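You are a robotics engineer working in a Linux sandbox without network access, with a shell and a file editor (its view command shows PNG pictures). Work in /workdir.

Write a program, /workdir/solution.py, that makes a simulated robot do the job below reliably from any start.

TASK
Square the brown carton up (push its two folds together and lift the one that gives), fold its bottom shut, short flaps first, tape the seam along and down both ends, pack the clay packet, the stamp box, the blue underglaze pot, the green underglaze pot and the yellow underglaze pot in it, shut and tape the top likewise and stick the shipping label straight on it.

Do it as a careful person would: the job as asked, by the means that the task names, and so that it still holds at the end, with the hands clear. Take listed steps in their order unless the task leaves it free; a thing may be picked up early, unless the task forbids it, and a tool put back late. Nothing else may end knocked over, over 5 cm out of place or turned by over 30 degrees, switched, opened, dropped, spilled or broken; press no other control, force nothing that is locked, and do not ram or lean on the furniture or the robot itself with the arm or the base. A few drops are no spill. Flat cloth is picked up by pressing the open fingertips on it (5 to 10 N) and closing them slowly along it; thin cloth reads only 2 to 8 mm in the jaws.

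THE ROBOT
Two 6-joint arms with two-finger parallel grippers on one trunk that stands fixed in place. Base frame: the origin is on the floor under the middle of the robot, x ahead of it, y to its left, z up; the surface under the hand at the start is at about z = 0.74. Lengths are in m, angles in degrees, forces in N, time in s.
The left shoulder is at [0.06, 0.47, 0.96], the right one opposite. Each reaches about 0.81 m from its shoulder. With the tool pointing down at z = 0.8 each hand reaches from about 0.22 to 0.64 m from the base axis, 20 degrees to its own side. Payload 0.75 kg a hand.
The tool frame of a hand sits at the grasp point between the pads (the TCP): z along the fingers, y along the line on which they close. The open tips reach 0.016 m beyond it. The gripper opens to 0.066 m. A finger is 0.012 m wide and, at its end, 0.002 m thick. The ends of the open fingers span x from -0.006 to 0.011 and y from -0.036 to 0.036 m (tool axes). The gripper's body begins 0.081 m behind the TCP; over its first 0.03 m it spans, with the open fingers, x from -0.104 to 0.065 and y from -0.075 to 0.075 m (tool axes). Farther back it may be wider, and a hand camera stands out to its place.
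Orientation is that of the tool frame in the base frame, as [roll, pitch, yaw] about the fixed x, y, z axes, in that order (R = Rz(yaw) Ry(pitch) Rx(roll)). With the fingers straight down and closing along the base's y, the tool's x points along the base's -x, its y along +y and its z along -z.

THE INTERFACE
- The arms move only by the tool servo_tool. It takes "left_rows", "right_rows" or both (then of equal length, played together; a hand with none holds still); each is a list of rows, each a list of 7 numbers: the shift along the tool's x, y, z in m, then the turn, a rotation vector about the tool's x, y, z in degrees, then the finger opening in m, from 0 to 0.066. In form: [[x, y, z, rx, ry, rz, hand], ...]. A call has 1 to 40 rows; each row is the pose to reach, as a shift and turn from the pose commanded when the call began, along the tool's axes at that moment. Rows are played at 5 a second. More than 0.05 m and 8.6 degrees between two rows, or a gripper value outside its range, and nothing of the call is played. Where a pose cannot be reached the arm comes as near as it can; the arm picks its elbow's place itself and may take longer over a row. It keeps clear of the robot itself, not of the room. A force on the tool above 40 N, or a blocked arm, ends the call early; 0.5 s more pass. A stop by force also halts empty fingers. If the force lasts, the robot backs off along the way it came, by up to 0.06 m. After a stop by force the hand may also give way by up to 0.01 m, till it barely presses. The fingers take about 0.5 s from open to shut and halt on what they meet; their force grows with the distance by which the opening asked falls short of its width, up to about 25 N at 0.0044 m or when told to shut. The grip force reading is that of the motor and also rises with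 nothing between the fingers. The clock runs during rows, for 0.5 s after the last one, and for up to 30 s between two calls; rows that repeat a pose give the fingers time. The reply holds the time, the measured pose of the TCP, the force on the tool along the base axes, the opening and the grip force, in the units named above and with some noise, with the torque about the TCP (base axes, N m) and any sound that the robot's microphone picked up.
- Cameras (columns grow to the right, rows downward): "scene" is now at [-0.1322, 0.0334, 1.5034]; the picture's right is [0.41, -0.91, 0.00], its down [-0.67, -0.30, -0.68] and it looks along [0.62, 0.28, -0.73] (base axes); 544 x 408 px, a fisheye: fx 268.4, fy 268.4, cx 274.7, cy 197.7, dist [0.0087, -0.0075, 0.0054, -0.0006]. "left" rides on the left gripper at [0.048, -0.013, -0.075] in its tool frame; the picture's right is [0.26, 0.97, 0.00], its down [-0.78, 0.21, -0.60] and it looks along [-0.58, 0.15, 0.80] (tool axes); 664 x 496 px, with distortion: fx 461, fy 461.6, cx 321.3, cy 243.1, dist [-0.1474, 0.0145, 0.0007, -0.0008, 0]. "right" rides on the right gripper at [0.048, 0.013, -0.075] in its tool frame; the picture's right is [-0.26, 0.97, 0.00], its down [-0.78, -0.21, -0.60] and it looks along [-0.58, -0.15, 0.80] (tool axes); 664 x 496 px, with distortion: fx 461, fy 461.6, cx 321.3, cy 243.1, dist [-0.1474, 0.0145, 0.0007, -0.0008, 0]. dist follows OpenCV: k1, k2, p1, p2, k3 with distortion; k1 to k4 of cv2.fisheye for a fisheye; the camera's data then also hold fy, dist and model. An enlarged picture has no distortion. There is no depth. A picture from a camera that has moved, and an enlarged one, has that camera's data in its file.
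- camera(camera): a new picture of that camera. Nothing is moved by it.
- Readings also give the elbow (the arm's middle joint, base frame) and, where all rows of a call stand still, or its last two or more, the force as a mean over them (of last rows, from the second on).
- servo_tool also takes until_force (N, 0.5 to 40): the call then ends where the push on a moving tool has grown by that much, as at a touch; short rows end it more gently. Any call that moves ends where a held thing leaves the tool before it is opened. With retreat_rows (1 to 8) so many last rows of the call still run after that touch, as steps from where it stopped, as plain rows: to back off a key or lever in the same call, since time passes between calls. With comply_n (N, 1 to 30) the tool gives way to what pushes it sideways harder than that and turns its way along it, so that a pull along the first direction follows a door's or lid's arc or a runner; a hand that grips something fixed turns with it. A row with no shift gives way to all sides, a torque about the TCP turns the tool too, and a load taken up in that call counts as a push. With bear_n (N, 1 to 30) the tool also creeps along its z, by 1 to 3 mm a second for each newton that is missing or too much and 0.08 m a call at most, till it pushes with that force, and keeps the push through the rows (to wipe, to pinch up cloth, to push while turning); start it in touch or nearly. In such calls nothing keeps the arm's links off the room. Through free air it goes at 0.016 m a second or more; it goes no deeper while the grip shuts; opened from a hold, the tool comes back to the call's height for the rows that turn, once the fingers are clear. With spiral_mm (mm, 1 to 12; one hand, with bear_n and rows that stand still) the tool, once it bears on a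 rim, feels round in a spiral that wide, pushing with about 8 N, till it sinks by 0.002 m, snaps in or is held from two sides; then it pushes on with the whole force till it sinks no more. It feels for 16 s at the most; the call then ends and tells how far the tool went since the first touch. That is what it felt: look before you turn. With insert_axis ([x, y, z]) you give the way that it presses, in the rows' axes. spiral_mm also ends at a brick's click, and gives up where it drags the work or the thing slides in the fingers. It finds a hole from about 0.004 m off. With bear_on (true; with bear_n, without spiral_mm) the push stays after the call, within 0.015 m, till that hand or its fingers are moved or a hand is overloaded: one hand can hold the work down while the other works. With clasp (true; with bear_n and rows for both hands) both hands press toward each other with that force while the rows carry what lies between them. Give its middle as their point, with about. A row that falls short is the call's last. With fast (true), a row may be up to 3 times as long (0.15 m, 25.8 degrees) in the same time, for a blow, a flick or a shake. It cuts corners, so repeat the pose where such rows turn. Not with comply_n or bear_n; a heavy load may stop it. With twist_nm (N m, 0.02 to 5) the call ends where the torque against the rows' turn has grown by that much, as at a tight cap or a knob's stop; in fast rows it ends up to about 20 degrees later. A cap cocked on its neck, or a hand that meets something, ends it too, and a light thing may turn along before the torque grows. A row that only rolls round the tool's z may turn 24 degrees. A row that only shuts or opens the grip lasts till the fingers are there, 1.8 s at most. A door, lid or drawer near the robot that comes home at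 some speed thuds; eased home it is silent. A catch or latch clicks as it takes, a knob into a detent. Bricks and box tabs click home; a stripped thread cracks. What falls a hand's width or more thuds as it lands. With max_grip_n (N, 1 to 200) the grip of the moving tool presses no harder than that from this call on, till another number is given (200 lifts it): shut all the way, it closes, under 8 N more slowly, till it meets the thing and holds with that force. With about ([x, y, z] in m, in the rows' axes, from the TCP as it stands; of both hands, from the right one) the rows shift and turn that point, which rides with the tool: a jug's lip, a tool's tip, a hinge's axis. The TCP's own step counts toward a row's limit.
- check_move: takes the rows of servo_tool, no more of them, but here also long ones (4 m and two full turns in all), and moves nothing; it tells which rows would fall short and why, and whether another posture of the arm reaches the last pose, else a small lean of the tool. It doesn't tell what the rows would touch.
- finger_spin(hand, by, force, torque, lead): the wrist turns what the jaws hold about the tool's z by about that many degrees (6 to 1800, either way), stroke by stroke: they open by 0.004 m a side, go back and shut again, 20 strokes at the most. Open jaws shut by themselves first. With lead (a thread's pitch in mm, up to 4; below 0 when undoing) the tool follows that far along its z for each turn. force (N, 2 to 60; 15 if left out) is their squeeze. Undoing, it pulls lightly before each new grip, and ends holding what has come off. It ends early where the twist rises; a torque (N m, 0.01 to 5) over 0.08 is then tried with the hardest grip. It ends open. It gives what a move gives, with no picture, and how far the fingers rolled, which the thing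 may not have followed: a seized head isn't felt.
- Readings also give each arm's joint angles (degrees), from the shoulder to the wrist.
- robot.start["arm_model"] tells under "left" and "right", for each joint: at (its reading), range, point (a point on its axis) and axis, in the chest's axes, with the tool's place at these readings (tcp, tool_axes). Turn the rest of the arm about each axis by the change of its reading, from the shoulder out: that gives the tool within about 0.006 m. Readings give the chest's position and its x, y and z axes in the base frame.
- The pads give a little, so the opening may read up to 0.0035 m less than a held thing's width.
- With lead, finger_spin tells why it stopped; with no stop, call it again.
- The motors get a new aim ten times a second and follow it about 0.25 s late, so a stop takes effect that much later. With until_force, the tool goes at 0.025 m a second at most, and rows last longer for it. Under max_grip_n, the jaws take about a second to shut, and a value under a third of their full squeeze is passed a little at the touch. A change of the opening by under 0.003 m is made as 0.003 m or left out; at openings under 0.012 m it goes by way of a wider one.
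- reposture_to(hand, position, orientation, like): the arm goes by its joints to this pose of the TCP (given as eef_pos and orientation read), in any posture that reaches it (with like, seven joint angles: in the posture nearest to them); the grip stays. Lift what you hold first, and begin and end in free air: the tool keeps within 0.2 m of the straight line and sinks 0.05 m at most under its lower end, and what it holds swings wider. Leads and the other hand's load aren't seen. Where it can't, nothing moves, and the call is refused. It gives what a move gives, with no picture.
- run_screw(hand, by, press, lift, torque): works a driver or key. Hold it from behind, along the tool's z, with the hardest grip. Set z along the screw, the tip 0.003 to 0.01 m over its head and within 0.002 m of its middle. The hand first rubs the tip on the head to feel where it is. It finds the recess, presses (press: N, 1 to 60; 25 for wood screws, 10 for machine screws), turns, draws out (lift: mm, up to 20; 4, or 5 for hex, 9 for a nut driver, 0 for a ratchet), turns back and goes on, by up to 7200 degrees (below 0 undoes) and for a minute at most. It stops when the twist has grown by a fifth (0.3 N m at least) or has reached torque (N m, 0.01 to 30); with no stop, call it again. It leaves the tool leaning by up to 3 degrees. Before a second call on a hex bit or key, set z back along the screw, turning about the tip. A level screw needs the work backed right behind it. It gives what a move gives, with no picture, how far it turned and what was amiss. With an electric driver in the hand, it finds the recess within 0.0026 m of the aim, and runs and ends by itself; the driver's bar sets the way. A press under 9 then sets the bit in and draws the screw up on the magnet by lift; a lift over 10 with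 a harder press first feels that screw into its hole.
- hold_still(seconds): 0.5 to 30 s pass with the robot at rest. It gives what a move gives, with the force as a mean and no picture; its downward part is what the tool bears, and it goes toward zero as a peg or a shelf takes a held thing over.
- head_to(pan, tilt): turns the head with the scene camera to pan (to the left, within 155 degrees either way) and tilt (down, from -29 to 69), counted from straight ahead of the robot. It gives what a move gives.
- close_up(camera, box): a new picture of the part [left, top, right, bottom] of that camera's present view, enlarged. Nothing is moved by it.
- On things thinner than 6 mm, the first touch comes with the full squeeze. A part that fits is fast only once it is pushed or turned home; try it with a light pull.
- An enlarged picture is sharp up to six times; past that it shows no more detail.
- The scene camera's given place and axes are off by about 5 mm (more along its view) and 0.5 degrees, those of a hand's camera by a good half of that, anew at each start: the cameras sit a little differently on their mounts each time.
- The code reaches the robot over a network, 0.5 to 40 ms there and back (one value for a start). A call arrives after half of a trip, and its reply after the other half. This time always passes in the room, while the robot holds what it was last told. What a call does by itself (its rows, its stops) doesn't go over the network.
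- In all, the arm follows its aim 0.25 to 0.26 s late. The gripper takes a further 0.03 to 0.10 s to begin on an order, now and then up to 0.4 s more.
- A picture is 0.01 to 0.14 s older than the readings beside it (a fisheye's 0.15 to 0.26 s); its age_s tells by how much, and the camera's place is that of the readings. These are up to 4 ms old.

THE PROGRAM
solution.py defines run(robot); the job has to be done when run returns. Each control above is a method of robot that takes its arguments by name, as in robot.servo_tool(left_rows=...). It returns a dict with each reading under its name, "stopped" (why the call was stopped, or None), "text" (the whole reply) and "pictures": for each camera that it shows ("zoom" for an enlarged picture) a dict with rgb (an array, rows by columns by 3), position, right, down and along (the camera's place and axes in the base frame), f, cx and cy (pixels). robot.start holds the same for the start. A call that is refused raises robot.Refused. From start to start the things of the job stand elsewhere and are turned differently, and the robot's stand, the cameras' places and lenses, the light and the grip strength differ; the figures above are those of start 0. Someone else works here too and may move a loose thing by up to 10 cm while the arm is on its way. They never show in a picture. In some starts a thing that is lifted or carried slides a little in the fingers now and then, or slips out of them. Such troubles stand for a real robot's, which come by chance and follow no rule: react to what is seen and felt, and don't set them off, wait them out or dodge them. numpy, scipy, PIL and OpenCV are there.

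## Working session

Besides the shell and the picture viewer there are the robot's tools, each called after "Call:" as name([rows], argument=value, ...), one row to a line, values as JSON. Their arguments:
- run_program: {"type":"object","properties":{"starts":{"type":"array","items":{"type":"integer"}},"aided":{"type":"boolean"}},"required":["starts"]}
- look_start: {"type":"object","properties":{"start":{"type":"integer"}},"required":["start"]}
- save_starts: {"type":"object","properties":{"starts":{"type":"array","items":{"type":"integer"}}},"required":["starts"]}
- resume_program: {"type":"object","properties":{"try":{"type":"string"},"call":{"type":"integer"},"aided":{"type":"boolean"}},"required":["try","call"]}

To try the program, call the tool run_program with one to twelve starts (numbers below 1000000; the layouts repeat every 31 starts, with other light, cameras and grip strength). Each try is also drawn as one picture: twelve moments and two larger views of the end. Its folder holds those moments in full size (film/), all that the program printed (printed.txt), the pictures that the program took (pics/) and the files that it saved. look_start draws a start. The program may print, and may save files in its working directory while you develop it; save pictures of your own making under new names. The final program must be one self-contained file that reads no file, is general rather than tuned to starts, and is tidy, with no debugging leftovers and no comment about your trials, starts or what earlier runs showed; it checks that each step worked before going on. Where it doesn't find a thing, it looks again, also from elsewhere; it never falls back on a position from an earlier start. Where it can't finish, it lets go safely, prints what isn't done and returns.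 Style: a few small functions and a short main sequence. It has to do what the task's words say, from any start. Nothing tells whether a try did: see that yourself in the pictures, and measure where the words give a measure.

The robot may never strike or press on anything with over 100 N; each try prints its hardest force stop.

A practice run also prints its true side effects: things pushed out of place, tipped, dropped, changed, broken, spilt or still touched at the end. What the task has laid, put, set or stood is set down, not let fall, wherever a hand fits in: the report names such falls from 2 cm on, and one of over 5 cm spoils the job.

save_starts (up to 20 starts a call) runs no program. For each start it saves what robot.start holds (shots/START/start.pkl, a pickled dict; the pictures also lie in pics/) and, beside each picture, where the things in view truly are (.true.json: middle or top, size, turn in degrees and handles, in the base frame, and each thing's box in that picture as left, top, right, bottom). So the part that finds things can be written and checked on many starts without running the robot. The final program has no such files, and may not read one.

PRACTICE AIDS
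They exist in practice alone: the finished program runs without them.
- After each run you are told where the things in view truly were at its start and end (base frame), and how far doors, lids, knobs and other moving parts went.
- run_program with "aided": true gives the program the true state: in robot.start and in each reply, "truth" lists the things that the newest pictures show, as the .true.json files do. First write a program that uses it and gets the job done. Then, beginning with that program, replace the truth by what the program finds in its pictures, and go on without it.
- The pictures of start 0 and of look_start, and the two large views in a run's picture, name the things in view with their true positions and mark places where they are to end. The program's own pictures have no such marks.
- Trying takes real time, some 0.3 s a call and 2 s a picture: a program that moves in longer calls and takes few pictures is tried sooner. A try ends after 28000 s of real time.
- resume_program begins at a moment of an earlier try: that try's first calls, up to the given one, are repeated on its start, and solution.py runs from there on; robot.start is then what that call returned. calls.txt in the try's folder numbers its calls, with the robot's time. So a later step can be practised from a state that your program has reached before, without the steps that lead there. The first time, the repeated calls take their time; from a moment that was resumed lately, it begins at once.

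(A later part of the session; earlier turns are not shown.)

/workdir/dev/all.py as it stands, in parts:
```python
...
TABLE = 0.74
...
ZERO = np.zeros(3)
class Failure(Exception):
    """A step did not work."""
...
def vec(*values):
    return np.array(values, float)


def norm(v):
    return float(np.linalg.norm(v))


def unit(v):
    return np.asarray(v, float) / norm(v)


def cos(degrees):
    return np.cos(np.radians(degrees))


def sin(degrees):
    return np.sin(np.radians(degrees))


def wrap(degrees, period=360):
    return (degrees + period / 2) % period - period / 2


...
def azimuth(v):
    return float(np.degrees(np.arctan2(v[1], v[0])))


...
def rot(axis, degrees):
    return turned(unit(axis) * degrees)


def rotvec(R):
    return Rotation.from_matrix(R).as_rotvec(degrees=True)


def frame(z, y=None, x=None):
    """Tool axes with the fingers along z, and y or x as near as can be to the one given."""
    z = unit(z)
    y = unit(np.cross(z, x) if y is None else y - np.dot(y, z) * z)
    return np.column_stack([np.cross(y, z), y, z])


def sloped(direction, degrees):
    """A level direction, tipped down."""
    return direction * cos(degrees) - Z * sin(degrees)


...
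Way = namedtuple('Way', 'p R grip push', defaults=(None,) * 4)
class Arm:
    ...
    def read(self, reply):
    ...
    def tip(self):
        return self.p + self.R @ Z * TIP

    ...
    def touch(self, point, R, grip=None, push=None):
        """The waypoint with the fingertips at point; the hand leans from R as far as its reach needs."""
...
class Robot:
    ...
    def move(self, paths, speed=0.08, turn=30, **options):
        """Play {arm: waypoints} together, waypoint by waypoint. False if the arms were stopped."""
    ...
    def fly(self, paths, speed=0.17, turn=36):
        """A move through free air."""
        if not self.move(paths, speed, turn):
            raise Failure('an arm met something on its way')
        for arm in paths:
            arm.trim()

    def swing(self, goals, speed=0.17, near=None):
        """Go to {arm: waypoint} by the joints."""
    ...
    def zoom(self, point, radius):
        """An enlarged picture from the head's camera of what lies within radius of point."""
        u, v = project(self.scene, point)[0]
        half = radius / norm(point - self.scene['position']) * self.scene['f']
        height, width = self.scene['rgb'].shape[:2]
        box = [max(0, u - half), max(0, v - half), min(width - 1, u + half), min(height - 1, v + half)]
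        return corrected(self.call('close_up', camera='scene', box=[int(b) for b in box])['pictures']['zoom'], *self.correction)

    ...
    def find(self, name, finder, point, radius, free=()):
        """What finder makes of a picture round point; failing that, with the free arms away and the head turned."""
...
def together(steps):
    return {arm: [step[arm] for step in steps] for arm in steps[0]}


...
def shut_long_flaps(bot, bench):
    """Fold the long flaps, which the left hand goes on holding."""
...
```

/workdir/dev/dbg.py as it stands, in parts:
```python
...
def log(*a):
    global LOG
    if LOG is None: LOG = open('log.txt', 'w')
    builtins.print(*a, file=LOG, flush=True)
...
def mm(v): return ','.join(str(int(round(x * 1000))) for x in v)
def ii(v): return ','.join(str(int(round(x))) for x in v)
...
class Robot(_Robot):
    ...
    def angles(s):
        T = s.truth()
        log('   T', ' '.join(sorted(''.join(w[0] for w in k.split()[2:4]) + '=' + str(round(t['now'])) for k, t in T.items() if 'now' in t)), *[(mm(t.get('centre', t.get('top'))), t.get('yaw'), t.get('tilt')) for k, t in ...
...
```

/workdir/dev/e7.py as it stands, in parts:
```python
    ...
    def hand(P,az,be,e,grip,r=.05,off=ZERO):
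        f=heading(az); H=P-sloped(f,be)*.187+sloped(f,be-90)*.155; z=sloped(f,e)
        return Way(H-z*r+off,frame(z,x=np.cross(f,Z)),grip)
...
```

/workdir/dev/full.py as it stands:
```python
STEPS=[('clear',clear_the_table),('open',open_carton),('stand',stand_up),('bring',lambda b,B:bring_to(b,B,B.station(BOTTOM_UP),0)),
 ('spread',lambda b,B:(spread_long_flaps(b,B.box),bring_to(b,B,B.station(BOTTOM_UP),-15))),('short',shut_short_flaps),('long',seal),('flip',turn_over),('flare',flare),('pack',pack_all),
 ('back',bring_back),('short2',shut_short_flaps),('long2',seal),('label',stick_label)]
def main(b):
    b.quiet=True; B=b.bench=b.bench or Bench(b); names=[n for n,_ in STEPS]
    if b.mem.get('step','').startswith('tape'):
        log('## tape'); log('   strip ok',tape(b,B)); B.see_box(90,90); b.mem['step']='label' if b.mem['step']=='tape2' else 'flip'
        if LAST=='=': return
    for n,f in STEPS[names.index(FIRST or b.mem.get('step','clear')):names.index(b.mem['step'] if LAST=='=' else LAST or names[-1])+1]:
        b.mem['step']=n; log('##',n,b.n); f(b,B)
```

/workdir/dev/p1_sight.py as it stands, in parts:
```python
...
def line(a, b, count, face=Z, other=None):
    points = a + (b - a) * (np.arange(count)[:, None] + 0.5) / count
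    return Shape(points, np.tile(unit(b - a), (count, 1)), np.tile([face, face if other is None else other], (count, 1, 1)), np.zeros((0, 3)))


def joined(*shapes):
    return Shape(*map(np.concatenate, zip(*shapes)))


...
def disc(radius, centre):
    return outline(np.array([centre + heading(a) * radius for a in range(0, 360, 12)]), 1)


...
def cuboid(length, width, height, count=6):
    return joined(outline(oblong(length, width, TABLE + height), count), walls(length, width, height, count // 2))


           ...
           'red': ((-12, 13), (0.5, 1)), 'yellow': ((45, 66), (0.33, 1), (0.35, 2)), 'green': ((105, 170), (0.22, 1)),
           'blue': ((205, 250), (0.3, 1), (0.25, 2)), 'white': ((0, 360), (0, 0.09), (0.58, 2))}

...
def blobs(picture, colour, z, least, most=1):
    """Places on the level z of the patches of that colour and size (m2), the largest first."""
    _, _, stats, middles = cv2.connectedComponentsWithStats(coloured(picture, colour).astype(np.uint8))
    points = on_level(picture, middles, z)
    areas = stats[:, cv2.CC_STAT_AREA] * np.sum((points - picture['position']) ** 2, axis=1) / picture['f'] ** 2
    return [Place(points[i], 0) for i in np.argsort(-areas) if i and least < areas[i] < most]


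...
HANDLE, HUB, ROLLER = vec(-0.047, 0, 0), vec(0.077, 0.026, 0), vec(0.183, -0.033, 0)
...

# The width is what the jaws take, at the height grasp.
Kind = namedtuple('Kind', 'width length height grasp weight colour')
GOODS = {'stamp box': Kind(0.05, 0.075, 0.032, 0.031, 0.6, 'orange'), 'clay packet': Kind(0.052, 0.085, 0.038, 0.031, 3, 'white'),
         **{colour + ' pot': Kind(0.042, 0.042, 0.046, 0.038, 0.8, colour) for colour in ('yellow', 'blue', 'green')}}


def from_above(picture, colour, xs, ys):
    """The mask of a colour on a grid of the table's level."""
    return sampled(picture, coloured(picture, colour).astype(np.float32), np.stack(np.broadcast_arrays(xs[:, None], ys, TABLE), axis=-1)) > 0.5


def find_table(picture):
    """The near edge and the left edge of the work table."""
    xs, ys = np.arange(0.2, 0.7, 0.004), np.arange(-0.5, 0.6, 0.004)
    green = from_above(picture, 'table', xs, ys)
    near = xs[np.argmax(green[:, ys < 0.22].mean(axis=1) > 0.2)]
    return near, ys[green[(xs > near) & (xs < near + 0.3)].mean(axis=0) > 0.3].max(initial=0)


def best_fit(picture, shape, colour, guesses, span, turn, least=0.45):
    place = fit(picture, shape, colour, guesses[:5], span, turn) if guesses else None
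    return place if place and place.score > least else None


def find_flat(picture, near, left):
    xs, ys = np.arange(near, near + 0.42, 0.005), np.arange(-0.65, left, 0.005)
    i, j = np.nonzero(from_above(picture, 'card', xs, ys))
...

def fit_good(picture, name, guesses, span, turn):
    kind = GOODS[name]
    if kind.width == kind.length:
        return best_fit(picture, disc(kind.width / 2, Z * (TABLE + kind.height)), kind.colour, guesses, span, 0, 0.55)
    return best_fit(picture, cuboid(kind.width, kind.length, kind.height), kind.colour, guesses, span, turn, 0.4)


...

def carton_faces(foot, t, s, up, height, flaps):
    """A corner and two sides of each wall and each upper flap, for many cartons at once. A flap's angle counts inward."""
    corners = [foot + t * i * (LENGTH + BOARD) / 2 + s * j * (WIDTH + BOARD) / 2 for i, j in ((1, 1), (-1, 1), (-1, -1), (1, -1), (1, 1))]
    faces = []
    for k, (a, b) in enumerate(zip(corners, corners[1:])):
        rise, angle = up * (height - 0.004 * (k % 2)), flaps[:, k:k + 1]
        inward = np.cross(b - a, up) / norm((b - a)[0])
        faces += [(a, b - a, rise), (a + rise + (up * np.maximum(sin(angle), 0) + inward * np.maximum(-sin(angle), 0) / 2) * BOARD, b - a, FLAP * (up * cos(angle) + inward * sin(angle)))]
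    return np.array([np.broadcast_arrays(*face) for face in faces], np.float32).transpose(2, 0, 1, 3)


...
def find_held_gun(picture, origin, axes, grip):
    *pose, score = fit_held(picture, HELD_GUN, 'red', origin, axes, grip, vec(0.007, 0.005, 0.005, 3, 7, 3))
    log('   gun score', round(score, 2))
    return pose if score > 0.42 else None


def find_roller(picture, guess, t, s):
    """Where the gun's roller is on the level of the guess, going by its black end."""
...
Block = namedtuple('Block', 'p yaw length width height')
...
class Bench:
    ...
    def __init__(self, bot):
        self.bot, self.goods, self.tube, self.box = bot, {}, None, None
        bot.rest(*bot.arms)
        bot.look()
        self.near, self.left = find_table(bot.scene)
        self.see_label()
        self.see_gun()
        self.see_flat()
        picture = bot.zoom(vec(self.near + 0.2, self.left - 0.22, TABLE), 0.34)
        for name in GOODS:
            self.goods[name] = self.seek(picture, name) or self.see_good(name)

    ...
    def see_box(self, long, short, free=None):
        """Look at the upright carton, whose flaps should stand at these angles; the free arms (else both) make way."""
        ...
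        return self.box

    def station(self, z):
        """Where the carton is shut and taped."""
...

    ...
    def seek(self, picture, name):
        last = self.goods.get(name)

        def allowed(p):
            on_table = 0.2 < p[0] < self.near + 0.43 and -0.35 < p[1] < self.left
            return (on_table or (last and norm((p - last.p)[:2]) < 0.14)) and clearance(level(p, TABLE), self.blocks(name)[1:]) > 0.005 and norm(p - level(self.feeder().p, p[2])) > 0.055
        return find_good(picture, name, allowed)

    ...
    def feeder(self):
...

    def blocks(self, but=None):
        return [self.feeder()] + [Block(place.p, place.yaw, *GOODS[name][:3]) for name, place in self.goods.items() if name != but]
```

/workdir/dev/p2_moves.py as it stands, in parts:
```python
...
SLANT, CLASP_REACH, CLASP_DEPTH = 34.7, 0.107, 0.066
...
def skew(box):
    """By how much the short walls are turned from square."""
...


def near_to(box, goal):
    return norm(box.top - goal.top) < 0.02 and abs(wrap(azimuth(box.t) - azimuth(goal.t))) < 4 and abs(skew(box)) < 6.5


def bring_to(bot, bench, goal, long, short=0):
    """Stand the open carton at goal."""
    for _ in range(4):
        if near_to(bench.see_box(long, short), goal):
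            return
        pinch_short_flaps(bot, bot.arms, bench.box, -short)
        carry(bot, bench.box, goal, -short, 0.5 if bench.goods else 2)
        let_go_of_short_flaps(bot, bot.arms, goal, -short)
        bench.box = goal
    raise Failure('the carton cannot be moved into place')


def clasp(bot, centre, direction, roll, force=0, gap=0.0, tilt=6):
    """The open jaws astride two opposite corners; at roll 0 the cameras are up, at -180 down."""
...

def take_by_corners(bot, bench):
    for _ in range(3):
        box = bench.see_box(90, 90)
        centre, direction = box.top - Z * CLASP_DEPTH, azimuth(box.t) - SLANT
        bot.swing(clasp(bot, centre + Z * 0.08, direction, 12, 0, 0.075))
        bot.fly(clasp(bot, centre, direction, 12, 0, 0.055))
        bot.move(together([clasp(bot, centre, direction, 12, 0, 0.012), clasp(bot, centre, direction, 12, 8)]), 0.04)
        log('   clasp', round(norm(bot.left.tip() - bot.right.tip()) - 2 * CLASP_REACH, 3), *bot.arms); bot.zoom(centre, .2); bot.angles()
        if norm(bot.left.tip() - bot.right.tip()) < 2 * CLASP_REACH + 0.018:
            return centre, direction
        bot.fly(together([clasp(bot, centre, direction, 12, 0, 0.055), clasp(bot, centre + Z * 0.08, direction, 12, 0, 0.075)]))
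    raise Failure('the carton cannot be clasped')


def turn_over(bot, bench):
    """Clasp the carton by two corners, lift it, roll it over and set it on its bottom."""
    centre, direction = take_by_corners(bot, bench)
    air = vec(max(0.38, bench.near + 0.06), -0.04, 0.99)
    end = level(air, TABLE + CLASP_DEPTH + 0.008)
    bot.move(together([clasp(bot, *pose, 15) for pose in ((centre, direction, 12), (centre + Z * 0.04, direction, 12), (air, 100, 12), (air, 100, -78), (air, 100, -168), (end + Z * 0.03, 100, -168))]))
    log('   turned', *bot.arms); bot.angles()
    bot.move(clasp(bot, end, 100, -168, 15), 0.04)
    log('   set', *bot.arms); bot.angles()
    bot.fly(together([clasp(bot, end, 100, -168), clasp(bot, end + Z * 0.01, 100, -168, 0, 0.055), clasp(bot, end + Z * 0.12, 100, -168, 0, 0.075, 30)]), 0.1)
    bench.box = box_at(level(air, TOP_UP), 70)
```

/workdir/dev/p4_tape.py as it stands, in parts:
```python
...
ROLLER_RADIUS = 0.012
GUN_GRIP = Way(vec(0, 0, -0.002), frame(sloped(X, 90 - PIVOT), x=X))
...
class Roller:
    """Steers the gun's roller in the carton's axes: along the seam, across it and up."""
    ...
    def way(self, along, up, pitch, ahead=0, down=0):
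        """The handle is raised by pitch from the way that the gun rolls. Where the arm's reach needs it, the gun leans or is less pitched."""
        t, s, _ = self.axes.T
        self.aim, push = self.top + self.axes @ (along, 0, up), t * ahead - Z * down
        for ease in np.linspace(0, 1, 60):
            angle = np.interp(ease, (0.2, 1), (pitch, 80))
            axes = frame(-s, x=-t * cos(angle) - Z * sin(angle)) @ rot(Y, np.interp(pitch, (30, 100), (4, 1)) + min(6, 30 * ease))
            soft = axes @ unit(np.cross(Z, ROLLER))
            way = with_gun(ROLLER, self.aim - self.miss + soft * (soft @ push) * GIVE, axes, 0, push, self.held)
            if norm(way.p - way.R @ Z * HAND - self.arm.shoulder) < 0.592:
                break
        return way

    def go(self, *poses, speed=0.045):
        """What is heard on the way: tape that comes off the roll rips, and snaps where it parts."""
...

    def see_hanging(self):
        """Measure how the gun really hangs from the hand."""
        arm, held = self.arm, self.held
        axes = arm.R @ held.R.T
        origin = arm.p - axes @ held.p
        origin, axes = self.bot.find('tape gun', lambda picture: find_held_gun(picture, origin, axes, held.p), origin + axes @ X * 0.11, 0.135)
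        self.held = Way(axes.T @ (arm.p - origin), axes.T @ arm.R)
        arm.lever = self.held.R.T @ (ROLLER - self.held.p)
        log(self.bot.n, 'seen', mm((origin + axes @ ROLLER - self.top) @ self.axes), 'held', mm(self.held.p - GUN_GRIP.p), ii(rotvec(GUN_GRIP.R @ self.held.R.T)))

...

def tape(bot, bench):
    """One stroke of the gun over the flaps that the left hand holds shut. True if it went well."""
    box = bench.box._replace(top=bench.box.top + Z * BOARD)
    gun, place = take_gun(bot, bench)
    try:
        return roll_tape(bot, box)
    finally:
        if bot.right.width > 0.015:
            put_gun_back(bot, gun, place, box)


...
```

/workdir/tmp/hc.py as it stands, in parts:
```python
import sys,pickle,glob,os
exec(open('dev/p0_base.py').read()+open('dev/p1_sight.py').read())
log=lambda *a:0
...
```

```bash
cd /workdir; python3 - <<'E'
def sub(p,*pairs):
    s=open(p).read()
    for a,b in pairs:
        assert s.count(a)==1,(p,a,s.count(a)); s=s.replace(a,b)
    open(p,'w').write(s)
def cut(p,a,b,new):
    s=open(p).read(); i=s.index(a); j=s.index(b,i) if b else len(s); open(p,'w').write(s[:i]+new+s[j:])
open('tmp/ed.py','w').write('''def sub(p,*pairs):
    s=open(p).read()
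    for a,b in pairs:
        assert s.count(a)==1,(p,a,s.count(a)); s=s.replace(a,b)
    open(p,'w').write(s)
def cut(p,a,b,new):
    s=open(p).read(); i=s.index(a); j=s.index(b,i) if b else len(s); open(p,'w').write(s[:i]+new+s[j:])
''')
P='dev/p4_tape.py'
sub(P,("np.interp(pitch, (30, 100), (4, 1))","np.interp(pitch, (30, 60, 110), (8, 3, 0))"))
cut(P,"    def see_hanging(self):","def tape(bot, bench):",'''    def hangs(self, held):
        self.held, self.arm.lever = held, held.R.T @ (ROLLER - held.p)

    def see_hanging(self):
        """Measure how the gun really hangs from the hand."""
        arm, held = self.arm, self.held
        axes = arm.R @ held.R.T
        origin = arm.p - axes @ held.p
        origin, axes = self.bot.find('tape gun', lambda picture: find_held_gun(picture, origin, axes, held.p), origin + axes @ X * 0.11, 0.135)
        self.hangs(Way(axes.T @ (arm.p - origin), axes.T @ arm.R))
        log(self.bot.n, 'seen', mm((origin + axes @ ROLLER - self.top) @ self.axes), 'held', mm(self.held.p - GUN_GRIP.p), ii(rotvec(GUN_GRIP.R @ self.held.R.T)))

    def see_roller(self, share=0.0, sag=0.0):
        """How far the roller is beside the seam. That is made up for as a turn of the gun between the fingers, and so is that share of its lag."""
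        seen = find_roller(self.bot.zoom(self.aim, 0.11), self.aim - Z * sag, *self.axes.T[:2])
        along, across, _ = (seen.p - self.aim) @ self.axes if seen else ZERO
        self.miss = self.miss + self.axes @ X * along * share
        self.hangs(self.held._replace(R=rot(Y, -0.7 * np.degrees(across / ROLLER[0])) @ self.held.R))
        log(self.bot.n, 'seen', mm((seen.p - self.top) @ self.axes) if seen else '0 no', 'miss', mm(self.miss @ self.axes))
        return abs(across)

    def follow(self, along, pitch, share=0.0):
        """Roll on along the top, make up for the height felt, and get back on the seam."""
        arm, sounds = self.arm, []
        for _ in range(3):
            sounds += self.go((along, ROLLER_RADIUS, pitch, 1, 9))
            self.miss = self.miss - Z * 0.7 * (arm.p - arm.goal.p + (arm.R - arm.goal.R) @ arm.lever)[2]
            across, share = self.see_roller(share), 0
            self.strayed = max(self.strayed, across * (along > -0.08))
            if across < 0.011:
                break
        return sounds


def roll_up_far_end(roller):
    for _ in range(2):
        roller.bot.fly({roller.arm: roller.way(-0.11, 0.05, 110)}, 0.1)
        roller.see_hanging()
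    roller.bot.fly({roller.arm: roller.way(-0.11, 0.05, 110)}, 0.05)
    roller.go((-0.155, 0.04, 115), (-0.15, -0.042, 134), speed=0.1)
    roller.go((-0.126, -0.042, 134), (-0.125, -0.032, 134, 9))
    return roller.go((-0.125, 0.008, 130, 8))


def roll_along_seam(roller, left):
    """The left hand lets go of the flaps once the tape holds them, and then presses the carton to the table."""
    bot, top, (t, s, _) = roller.bot, roller.top, roller.axes.T
    slant, spot = frame(sloped(rot(Z, -54) @ -t, 48), x=-Z), top - t * 0.03 + s * 0.03
    sounds = roller.go((-0.125, 0.014, 124, 1), (-0.12, 0.036, 116), (-0.094, 0.028, 108))
    roller.see_roller(sag=0.008)
    sounds = sounds + roller.follow(-0.094, 103) + roller.follow(-0.055, 94) + roller.follow(-0.015, 84)
    bot.fly({left: [Way(push=ZERO), Way(left.goal.p + Z * 0.03 + t * 0.02), Way(left.goal.p + Z * 0.05 + t * 0.06 + s * 0.12),
                    left.touch(top + s * 0.16 + Z * 0.05, slant, 0)]})
    sounds += roller.follow(0.025, 74) + roller.follow(0.06, 67, 0.6) + roller.follow(0.085, 63, 0.8)
    sounds += roller.go((0.103, ROLLER_RADIUS, 61, 1, 8), (0.108, 0.014, 60, 0, 1), (0.118, 0.024, 50), (0.124, 0.022, 30))
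    bot.fly({left: left.touch(spot + Z * 0.04, slant)})
    bot.move({left: [left.touch(spot + Z * 0.003, slant, 0, -Z * 7), Way(push=t * 2.5 - Z * 11)]}, 0.04)
    return sounds


def roll_down_near_end(roller):
    """What is heard till the roller bears on the wall, and from then on. The blade then parts the tape."""
    before = roller.go((0.137, 0.012, 28), (0.137, -0.007, 24), (0.127, -0.009, 23))
    after = roller.go((0.126, -0.014, 23, -6), (0.126, -0.05, 23, -6))
    roller.go((0.126, -0.047, 45, -6), (0.126, -0.047, 60, -4))
    roller.go((0.17, -0.04, 60), (0.17, 0.07, 75), speed=0.1)
    return before, after


def roll_tape(bot, box):
    """One strip from end to end. True if it was heard to be laid all the way."""
    left, roller = bot.left, Roller(bot, box)
    start = roll_up_far_end(roller)
    top = roll_along_seam(roller, left)
    corner, end = roll_down_near_end(roller)
    drawn = left.goal.p - left.goal.R @ Z * 0.025
    bot.fly({left: [Way(push=ZERO), Way(drawn), Way(grip=0.05), Way(drawn + Z * 0.07 + Y * 0.12)]}, 0.1)
    log('   strip', start, 'snap' in top + corner, end, round(roller.strayed, 3))
    return 'rip' in start and 'rip' in end and 'snap' not in start + top + corner + end and roller.strayed < 0.018


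''')
sub(P,('''    for _ in range(4):
        shut_long_flaps(bot, bench)
''','''    for _ in range(4):
        slide_to(bot, bench, bench.station(bench.box.top[2]))
        shut_long_flaps(bot, bench)
'''))
P='dev/p2_moves.py'
cut(P,"def take_by_corners","def turn_over",'''def take_by_corners(bot, bench, force):
    for _ in range(3):
        box = bench.see_box(bench.box.flaps[::2], 90)
        centre, direction = box.top - Z * CLASP_DEPTH, azimuth(box.t) - SLANT
        bot.swing(clasp(bot, centre + Z * 0.08, direction, 12, 0, 0.075))
        bot.fly(clasp(bot, centre, direction, 12, 0, 0.055))
        bot.move(together([clasp(bot, centre, direction, 12, 0, 0.012), clasp(bot, centre, direction, 12, force)]), 0.04)
        log('   clasp', round(norm(bot.left.tip() - bot.right.tip()) - 2 * CLASP_REACH, 3), *bot.arms); bot.angles()
        if norm(bot.left.tip() - bot.right.tip()) < 2 * CLASP_REACH + 0.018:
            return centre, direction
        unclasp(bot, centre, direction, 12)
    raise Failure('the carton cannot be clasped')


def unclasp(bot, centre, direction, roll):
    bot.fly(together([clasp(bot, centre + Z * up, direction, roll, 0, gap, tilt) for up, gap, tilt in ((0, 0, 6), (0.01, 0.055, 6), (0.12, 0.075, 30))]), 0.1)


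def slide_to(bot, bench, goal):
    """Put the half-shut carton back by its corners if it has strayed from goal."""
    for _ in range(3):
        if near_to(bench.box, goal, 2):
            return
        start, first = take_by_corners(bot, bench, 3)
        end, last = goal.top - Z * CLASP_DEPTH, azimuth(goal.t) - SLANT
        bot.move(together([clasp(bot, start + (end - start) * k, first + (last - first) * k, 12, 3) for k in np.linspace(0, 1, 5)]), 0.05)
        unclasp(bot, end, last, 12)
        bench.box = goal._replace(flaps=bench.box.flaps)
        bench.see_box(bench.box.flaps[::2], 92)
    raise Failure('the carton cannot be slid into place')


''')
sub(P,("def near_to(box, goal):\n    return norm(box.top - goal.top) < 0.02 and abs(wrap(azimuth(box.t) - azimuth(goal.t))) < 4 and abs(skew(box)) < 6.5",
"def near_to(box, goal, slack=1):\n    return max(norm(box.top - goal.top) / 0.02, abs(wrap(azimuth(box.t) - azimuth(goal.t))) / 4, abs(skew(box)) / 6.5) < slack"),
("take_by_corners(bot, bench)\n    air","take_by_corners(bot, bench, 8)\n    air"),
("    bot.fly(together([clasp(bot, end, 100, -168), clasp(bot, end + Z * 0.01, 100, -168, 0, 0.055), clasp(bot, end + Z * 0.12, 100, -168, 0, 0.075, 30)]), 0.1)\n","    unclasp(bot, end, 100, -168)\n"))

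# goods
P='dev/p1_sight.py'
sub(P,("'white': ((0, 360), (0, 0.09), (0.58, 2))}","'white': ((0, 360), (0, 0.09), (0.58, 2)), 'pale': ((0, 360), (0, 0.22), (0.6, 2))}"))
cut(P,"# The width is what the jaws take","def from_above",'''# The width is what the jaws take, at the height grasp.
Kind = namedtuple('Kind', 'width length height grasp weight colour shape')


def packet(width, length, height, weight, colour):
    return Kind(width, length, height, 0.031, weight, colour, cuboid(width, length, height))


def standing_pot(colour):
    return Kind(0.042, 0.042, 0.046, 0.038, 0.8, colour, disc(0.021, Z * (TABLE + 0.046)))


def lying_pot(colour):
    """Its sides at the height of its axis, and the rims of its ends."""
    ends = [Z * (TABLE + 0.021) + Y * y for y in (-0.023, 0.023)]
    rim = [(X * cos(a) + Z * sin(a)) * 0.021 for a in range(0, 361, 30)]
    shape = joined(*(line(ends[0] + rim[k], ends[1] + rim[k], 8) for k in (0, 6)),
                   *(line(end + a, end + b, 1, unit(a + b), Y * np.sign(end[1])) for end in ends for a, b in zip(rim, rim[1:])))
    return Kind(0.042, 0.046, 0.042, 0.03, 0.8, colour, shape._replace(body=np.array([end * (1, 0.88, 1) + point for end in ends for point in rim[1:6]])))


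GOODS = {'stamp box': packet(0.05, 0.075, 0.032, 0.6, 'orange'), 'clay packet': packet(0.052, 0.085, 0.038, 3, 'pale'),
         **{colour + ' pot': standing_pot(colour) for colour in ('yellow', 'blue', 'green')}}


''')
cut(P,"def fit_good","def carton_faces",'''def fit_good(picture, kind, guesses, span, turn):
    if kind.width == kind.length:
        return best_fit(picture, kind.shape, kind.colour, guesses, span, 0, 0.55)
    return best_fit(picture, kind.shape, kind.colour, guesses, span, turn, 0.4)


def find_good(picture, kind, allowed):
    """Where one of the goods stands, among the points that are allowed."""
    orange, colour = kind.colour == 'orange', kind.colour.replace('pale', 'white')
    guesses = [g for g in blobs(picture, colour, TABLE + 0.03, 0.0002 if orange else 0.0004, 0.008) if allowed(g.p)]
    return fit_good(picture, kind, guesses, 0.04 if orange else 0.02, 90)


''')
sub(P,("self.bot, self.goods, self.tube, self.box = bot, {}, None, None","self.bot, self.kinds, self.goods, self.tube, self.box = bot, dict(GOODS), {}, None, None"),
("return find_good(picture, name, allowed)","return find_good(picture, self.kinds[name], allowed)"),
("        return [self.feeder()] + [Block(place.p, place.yaw, *GOODS[name][:3]) for name, place in self.goods.items() if name != but]",
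'''        """The feeder, the part of the next table that is in use, and the goods."""
        in_use = [Block(vec(self.near + x + 0.3, self.left + y + 0.3, 0), 0, 0.6, 0.6, height) for x, y, height in ((0.13, 0.245, 0.1), (0.195, 0.16, 0.08))]
        return [self.feeder(), *in_use] + [Block(place.p, place.yaw, *self.kinds[name][:3]) for name, place in self.goods.items() if name != but]'''))
E
grep -n "GOODS" dev/p5_items.py dev/p1_sight.py dev/mock*.py dev/dbg.py | cut -c1-150; cat dev/mockx.py | cut -c1-250
```

```text
dev/p5_items.py:25:    return Way(level(place.p, TABLE + GOODS[name].grasp), R, grip)
dev/p5_items.py:62:    return -0.008 < arm.width - GOODS[name].width < 0.005
dev/p5_items.py:67:    arm, kind, place = grasp.arm, GOODS[name], bench.goods[name]
dev/p5_items.py:111:    let_go(bot, arm, GOODS[name].width + 0.008, height)
dev/p5_items.py:140:    arm, kind, blocks = grasp.arm, GOODS[name], bench.blocks(name)
dev/p5_items.py:184:    path = [level(box.top + box.t * t + box.s * s, TABLE + 0.01 + GOODS[name].grasp) for t, s in PACKING[name]]
dev/p1_sight.py:221:GOODS = {'stamp box': packet(0.05, 0.075, 0.032, 0.6, 'orange'), 'clay packet': packet(0.052, 0.085, 0.038, 3, 'pale'),
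dev/p1_sight.py:443:        self.bot, self.kinds, self.goods, self.tube, self.box = bot, dict(GOODS), {}, None, None
dev/p1_sight.py:451:        for name in GOODS:
dev/dbg.py:94:        if n in GOODS: out[n]=Place(np.array(t['centre']),t['yaw'] if 'pot' not in n else 90)
def slide(bot,flat,goal,spots,f=S.__dict__.setdefault("slide0",S.slide_flat)): f(bot,flat,goal,spots); bot.bench.flat=goal
S.slide_flat=slide
def st(s,*a):
    s.bot.rest(*s.bot.arms); s.k=getattr(s,'k',0)+1; s.tube=s.tube._replace(angle=32 if s.k==1 else 89); return s.tube
S.Bench.see_tube=st; S.Bench.tube=S.Bench.box=None
def sb(s,l,h,free=None): s.bot.rest(*(s.bot.arms if free is None else free)); s.box=s.box._replace(flaps=np.array([l,h]*2)); return s.box
S.Bench.see_box=sb
S.rep=lambda *a:None





S.Roller.see_hanging=S.Roller.steer=lambda *a:None
S.Robot.st=lambda *a:None
S.far_view=lambda *a:None
def sb(s,l,h,free=None):
    s.bot.rest(*(s.bot.arms if free is None else free)); f,n=np.broadcast_to(l,2); s.box=s.box._replace(flaps=np.array([f,h,n,h])); return s.box
S.Bench.see_box=sb
S.Bench.see_label=lambda s:s.label
S.lab=lambda *a:None
S.Robot.truth=lambda s:{'shipping label':{'centre':s.bench.box.top+s.bench.box.s*.03}} if s.mem.get('step')=='label' else {}
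def tg(bot,*a,f=S.__dict__.setdefault('tg0',S.tape)):
    r=S.Arm.read
    def rd(s,x): r(s,x); s.width=.025
    S.Arm.read=rd
    try: f(bot,*a); return True
    finally: S.Arm.read=r
S.tape=tg
S.Roller.follow=lambda s,a,p,k=0: s.go((a,.012,p,1,9))
S.find_held_label=lambda p,c,y:S.Place(c,y-6)
S.check_label=lambda bot,box:None
```

```bash
cd /workdir && wc dev/p?_*.py dev/full.py dev/dbg.py dev/mockx.py && cat dev/p0_base.py
```

```text
   355   1948  15186 dev/p0_base.py
   508   3637  27131 dev/p1_sight.py
   165   1164   8912 dev/p2_flat.py
   118    725   5585 dev/p2_moves.py
   190   1311   9870 dev/p3_flaps.py
   217   1432  10840 dev/p4_tape.py
   203   1185   9057 dev/p5_items.py
    92    597   4535 dev/p6_label.py
    10     47    888 dev/full.py
   136   1114  10354 dev/dbg.py
    32     86   1312 dev/mockx.py
  2026  13246 103670 total
from collections import namedtuple
from contextlib import suppress
from functools import partial
from itertools import chain, product

import cv2
import numpy as np
from scipy.optimize import least_squares
from scipy.spatial.transform import Rotation

TABLE = 0.74
X, Y, Z = np.eye(3)
ZERO = np.zeros(3)


class Failure(Exception):
    """A step did not work."""


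class Dropped(Failure):
    """What a hand carried has slipped out of it."""


# ---------------------------------------------------------------- geometry

def vec(*values):
    return np.array(values, float)


def norm(v):
    return float(np.linalg.norm(v))


def unit(v):
    return np.asarray(v, float) / norm(v)


def cos(degrees):
    return np.cos(np.radians(degrees))


def sin(degrees):
    return np.sin(np.radians(degrees))


def wrap(degrees, period=360):
    return (degrees + period / 2) % period - period / 2


def heading(degrees):
    return X * cos(degrees) + Y * sin(degrees)


def azimuth(v):
    return float(np.degrees(np.arctan2(v[1], v[0])))


def level(p, z=0.0):
    return vec(p[0], p[1], z)


def turned(rotvec):
    return Rotation.from_rotvec(rotvec, degrees=True).as_matrix()


def rot(axis, degrees):
    return turned(unit(axis) * degrees)


def rotvec(R):
    return Rotation.from_matrix(R).as_rotvec(degrees=True)


def frame(z, y=None, x=None):
    """Tool axes with the fingers along z, and y or x as near as can be to the one given."""
    z = unit(z)
    y = unit(np.cross(z, x) if y is None else y - np.dot(y, z) * z)
    return np.column_stack([np.cross(y, z), y, z])


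def sloped(direction, degrees):
    """A level direction, tipped down."""
    return direction * cos(degrees) - Z * sin(degrees)


DOWN = frame(-Z, Y)


# ---------------------------------------------------------------- arms

UPPER_ARM, FOREARM, HAND, BEND = 0.3058, 0.3, 0.1997, 11.27
TIP, OPEN, REACH = 0.016, 0.066, 0.58
JOINT_RANGE = np.array([[-172, 172], [-100, 68], [5, 175], [-172, 172], [-102, 124], [-172, 172]])
STIFFNESS = vec(75, 230, 160, 100, 170, 12)
FRICTION = vec(0.25, 0.5, 0.38, 0.14, 0.12, 0.38)
SAG = vec(0, 0.4, 0.1, 0, 0, 0)

# A waypoint: place, axes, opening, and the force that the hand is to exert. None keeps what was.
Way = namedtuple('Way', 'p R grip push', defaults=(None,) * 4)


class Arm:
    """The readings, the aim and the kinematics of one arm."""

    def __init__(self, side, reply):
        self.side, self.sign = side, 1 if side == 'left' else -1
        self.shoulder = vec(0.06, 0.47 * self.sign, 0.96)
        self.hold(0, ZERO, ZERO)
        self.read(reply)
        self.aim_here(min(self.width, OPEN))

    def read(self, reply):
        key = self.side + '_'
        if key + 'eef_pos' in reply:
            self.p = np.array(reply[key + 'eef_pos'])
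            self.R = Rotation.from_euler('xyz', reply[key + 'orientation'], degrees=True).as_matrix()
            self.force = np.array(reply[key + 'contact_force'])
            self.width = reply[key + 'width']
            self.q = np.array(reply[key + 'joint angles'])[[0, 1, 3, 4, 5, 6]]

    def hold(self, weight, middle, lever):
        """The weight in the hand, its middle and the point that pushes (tool axes)."""
        self.weight, self.middle, self.lever = weight, middle, lever

    def aim_here(self, grip):
        self.goal = Way(self.p, self.R, grip, ZERO)
        self.command = (self.p, self.R)
        self.goal_q, self.slack = self.q, np.zeros(6)

    def chain(self, q):
        """The tool's place and axes, the joints' axes and a point on each."""
        base = rot(Z, -self.sign * q[0])
        elbow = self.shoulder + base @ rot(Y, q[1] + BEND) @ Z * UPPER_ARM
        fore = base @ rot(Y, q[1] + q[2])
        wrist = elbow + fore @ Z * FOREARM
        roll = fore @ rot(Z, -self.sign * q[3])
        R = roll @ rot(Y, q[4]) @ rot(Z, -self.sign * q[5])
        axes = [-self.sign * Z, base @ Y, base @ Y, -self.sign * fore @ Z, roll @ Y, -self.sign * R @ Z]
        return wrist + R @ Z * HAND, R, np.array(axes), np.array([self.shoulder] * 2 + [elbow] + [wrist] * 3)

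    def solve(self, p, R, near=None):
        """Joint angles for a pose (those nearest to near, else with the wrist bent down), or None."""
        w = p - R @ Z * HAND - self.shoulder
        d = norm(w)
        if not 0.1 < d < UPPER_ARM + FOREARM - 0.003:
            return None
        lean = np.degrees(np.arctan2(norm(w[:2]), w[2]))
        upper = lean - np.degrees(np.arccos((UPPER_ARM ** 2 + d * d - FOREARM ** 2) / (2 * UPPER_ARM * d))) - BEND
        fore = lean + np.degrees(np.arccos((FOREARM ** 2 + d * d - UPPER_ARM ** 2) / (2 * FOREARM * d)))
        M = (rot(Z, azimuth(w)) @ rot(Y, fore)).T @ R
        found = []
        for s in (1, -1):
            q = vec(-self.sign * azimuth(w), upper, fore - upper, -self.sign * azimuth(s * M[:, 2]),
                    s * np.degrees(np.arccos(np.clip(M[2, 2], -1, 1))), -self.sign * azimuth(s * M[2] * (-1, 1, 1)))
            if np.all((q > JOINT_RANGE[:, 0]) & (q < JOINT_RANGE[:, 1])):
                found.append(q)
        return min(found, key=lambda q: q[4] < 0 if near is None else norm(q - near), default=None)

    def compensate(self, way):
        """The pose to command so that the soft joints come to rest at way and exert its push."""
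        q = self.solve(way.p, way.R, self.goal_q)
        if q is None:
            return way.p, way.R
        self.slack = np.clip(self.slack + (q - self.goal_q) * 4, -FRICTION, FRICTION)
        self.goal_q = q
        _, _, axes, points = self.chain(q)
        torque = sum(np.sum(axes * np.cross(way.p + way.R @ at - points, force), axis=1)
                     for at, force in ((self.lever, way.push), (self.middle, Z * self.weight)))
        return self.chain(q + self.slack - SAG + np.degrees(torque / STIFFNESS))[:2]

    def trim(self, gain=0.8):
        """Take what the free arm misses its goal by as an offset of the command."""
        p, R = self.command
        self.command = (p + gain * (self.p - self.goal.p), turned(gain * rotvec(self.R @ self.goal.R.T)) @ R)

    def tip(self):
        return self.p + self.R @ Z * TIP

    def reaches(self, way):
        """Whether the arm gets there at ease, with its wrist bent down."""
        if not 0.2 < norm(way.p - way.R @ Z * HAND - self.shoulder) < 0.594:
            return False
        q = self.solve(way.p, way.R)
        return q is not None and q[1] < 66.5 and 15 < q[4] < 118 and abs(q[5]) < 150

    def touch(self, point, R, grip=None, push=None):
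        """The waypoint with the fingertips at point; the hand leans from R as far as its reach needs."""
        axis = np.cross(R @ Z, point - self.shoulder)
        for lean in range(45):
            leant = rot(axis, lean) @ R
            wrist = point - leant @ Z * (HAND + TIP) - self.shoulder
            if norm(wrist) < REACH + min(0, 0.15 * (wrist[2] + 0.03)):
                break
        return Way(point - leant @ Z * TIP, leant, grip, push)


def between(a, b, t):
    return Way(a.p + (b.p - a.p) * t, turned(rotvec(b.R @ a.R.T) * t) @ a.R, b.grip, a.push + (b.push - a.push) * t)


def at_tip(point, R, grip=None, push=None, across=0.0):
    """The waypoint that puts the fingertips (or the point across from their middle) at point."""
    return Way(point - R @ vec(0, across, TIP), R, grip, push)


class Robot:
    """Both arms and the cameras."""

    def __init__(self, api):
        self.api = api
        self.left, self.right = Arm('left', api.start), Arm('right', api.start)
        self.arms = (self.left, self.right)
        self.scene, self.correction, self.heard = None, None, []

    def call(self, name, **arguments):
        reply = getattr(self.api, name)(**arguments)
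        for arm in self.arms:
            arm.read(reply)
        self.heard += [sound for line in reply['text'].splitlines() if line.startswith('heard:') for sound in line[6:].replace(',', ' ').split()]
        return reply

    def move(self, paths, speed=0.08, turn=30, **options):
        """Play {arm: waypoints} together, waypoint by waypoint. False if the arms were stopped."""
        paths = {arm: [path] if isinstance(path, Way) else list(path) for arm, path in paths.items()}
        steps, last = [], {arm: arm.goal for arm in paths}
        for i in range(max(map(len, paths.values()))):
            ends = {arm: Way(*(old if new is None else new for new, old in zip(path[min(i, len(path) - 1)], last[arm])))
                    for arm, path in paths.items()}
            seconds = max(max(norm(ends[a].p - last[a].p) / speed, norm(rotvec(ends[a].R @ last[a].R.T)) / turn,
                              norm(ends[a].push - last[a].push) / 15) for a in paths)
            count = max(1, int(np.ceil(seconds * 5 - 1e-6)))
            steps += [{a: between(last[a], ends[a], (k + 1) / count) for a in paths} for k in range(count)]
            last = ends
        while steps:
            part, steps = steps[:32], steps[32:]
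            stopped = self.play(part, options)
            if stopped and 'held thing' not in stopped:
                return False
            if stopped and any(arm.weight and arm.side in stopped for arm in paths):
                raise Dropped('a thing slipped out of the hand')
            if stopped:
                misses = [sum(norm(step[arm].p - arm.p) + norm(step[arm].R - arm.R) / 10 for arm in paths) for step in part]
                steps = part[np.argmin(misses) + 1:] + steps
        return True

    def play(self, steps, options):
        tracks = {arm: [(*arm.compensate(step[arm]), step[arm].grip) for step in steps] for arm in steps[0]}
        gap = max(max(norm(t[0][0] - a.command[0]) / 0.045, norm(rotvec(t[0][1] @ a.command[1].T)) / 8)
                  for a, t in tracks.items())
        rows = {}
        for arm, track in tracks.items():
            p0, R0 = arm.command
            first = [(*between(Way(p0, R0, 0, ZERO), Way(*track[0][:2], 0, ZERO), k / np.ceil(gap))[:2], track[0][2])
                     for k in range(1, int(np.ceil(gap)))]
            rows[arm.side + '_rows'] = [[*map(float, R0.T @ (p - p0)), *map(float, rotvec(R0.T @ R)), float(grip)]
                                        for p, R, grip in first + track]
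        reply = self.call('servo_tool', **rows, **options)
        for arm, track in tracks.items():
            arm.goal, arm.command = steps[-1][arm], track[-1][:2]
            if reply['stopped']:
                arm.aim_here(arm.goal.grip)
            elif abs(arm.q[3] - arm.goal_q[3]) > 120:
                arm.goal_q = arm.q
        return reply['stopped']

    def fly(self, paths, speed=0.17, turn=36):
        """A move through free air."""
        if not self.move(paths, speed, turn):
            raise Failure('an arm met something on its way')
        for arm in paths:
            arm.trim()

    def swing(self, goals, speed=0.17, near=None):
        """Go to {arm: waypoint} by the joints."""
        goals = {arm: arm.touch(way.p + way.R @ Z * TIP, *way[1:]) if arm.solve(way.p, way.R) is None else way for arm, way in goals.items()}
        ends = {arm: arm.solve(way.p, way.R, near) for arm, way in goals.items()}
        if any(q is None for q in ends.values()):
            raise Failure('a pose is out of reach')
        poses = {arm: [arm.chain(arm.goal_q + (q - arm.goal_q) * t)[:2] for t in np.linspace(0, 1, 201)]
                 for arm, q in ends.items()}
        pace = np.max([[max(norm(b[0] - a[0]) / speed, norm(rotvec(b[1] @ a[1].T)) / 36) for a, b in zip(ps, ps[1:])]
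                       for ps in poses.values()], axis=0).cumsum()
        marks = np.searchsorted(pace, np.linspace(0, pace[-1], int(pace[-1] * 5.5) + 2)[1:] - 1e-9) + 1
        self.fly({arm: [Way(*ps[k], goals[arm].grip, goals[arm].push) for k in marks] for arm, ps in poses.items()},
                 speed * 1.1, 39)

    def look(self, pan=-8, tilt=52):
        """Turn the head, and check its camera on the base plate."""
        self.call('head_to', pan=pan, tilt=tilt)
        picture = self.call('camera', camera='scene')['pictures']['scene']
        self.correction = calibration(picture)
        self.scene = corrected(picture, *self.correction)

    def picture(self, arm):
        return corrected(self.call('camera', camera=arm.side)['pictures'][arm.side], gains=self.correction[2])

    def zoom(self, point, radius):
        """An enlarged picture from the head's camera of what lies within radius of point."""
        u, v = project(self.scene, point)[0]
        half = radius / norm(point - self.scene['position']) * self.scene['f']
        height, width = self.scene['rgb'].shape[:2]
        box = [max(0, u - half), max(0, v - half), min(width - 1, u + half), min(height - 1, v + half)]
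        return corrected(self.call('close_up', camera='scene', box=[int(b) for b in box])['pictures']['zoom'], *self.correction)

    def rest(self, *arms):
        """Take these arms up and out of the way."""
        goals = {arm: Way(vec(0.3, 0.47 * arm.sign, 1.08), DOWN, OPEN, ZERO) for arm in arms}
        if all(norm(arm.goal.p - way.p) < 0.001 for arm, way in goals.items()):
            return
        low = [arm for arm in arms if arm.goal.p[2] < 1.0]
        if low:
            self.fly({arm: arm.touch(level(arm.tip(), min(1.02, arm.p[2] + 0.12)), arm.goal.R, None, ZERO) for arm in low})
        self.swing(goals)

    def find(self, name, finder, point, radius, free=()):
        """What finder makes of a picture round point; failing that, with the free arms away and the head turned."""
        for attempt in range(3):
            if attempt:
                if free:
                    self.rest(*free)
                self.look(-8 + 12 * (-1) ** attempt, 52 + 2 * attempt)
            found = finder(self.zoom(point, radius + 0.05 * attempt))
            if found:
                return found
        raise Failure(f'the {name} is not to be seen')


# ---------------------------------------------------------------- cameras

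def lens(picture):
    matrix = np.array([[picture['f'], 0, picture['cx']], [0, picture.get('fy', picture['f']), picture['cy']], [0, 0, 1]])
    axes = np.array([picture['right'], picture['down'], picture['along']], float)
    return matrix, np.array(picture.get('dist', np.zeros(5)), float), axes


def project(picture, points):
    matrix, dist, axes = lens(picture)
    q = (np.reshape(points, (-1, 3)) - picture['position']) @ axes.T
    flat = q[:, :2] / np.maximum(q[:, 2:], 1e-3)
    if picture.get('model') == 'fisheye':
        return cv2.fisheye.distortPoints(flat[:, None], matrix, dist)[:, 0]
    r2 = np.minimum(np.sum(flat ** 2, axis=1, keepdims=True), 2)
    return flat * (1 + dist[0] * r2 + dist[1] * r2 ** 2) * matrix.diagonal()[:2] + matrix[:2, 2]


def rays(picture, pixels):
    matrix, dist, axes = lens(picture)
    undistort = cv2.fisheye.undistortPoints if picture.get('model') == 'fisheye' else cv2.undistortPoints
    flat = undistort(np.array(pixels, float).reshape(-1, 1, 2), matrix, dist)[:, 0]
    return flat @ axes[:2] + axes[2]


def on_level(picture, pixels, z):
    d = rays(picture, pixels)
    return picture['position'] + d * ((z - picture['position'][2]) / d[:, 2:])
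```

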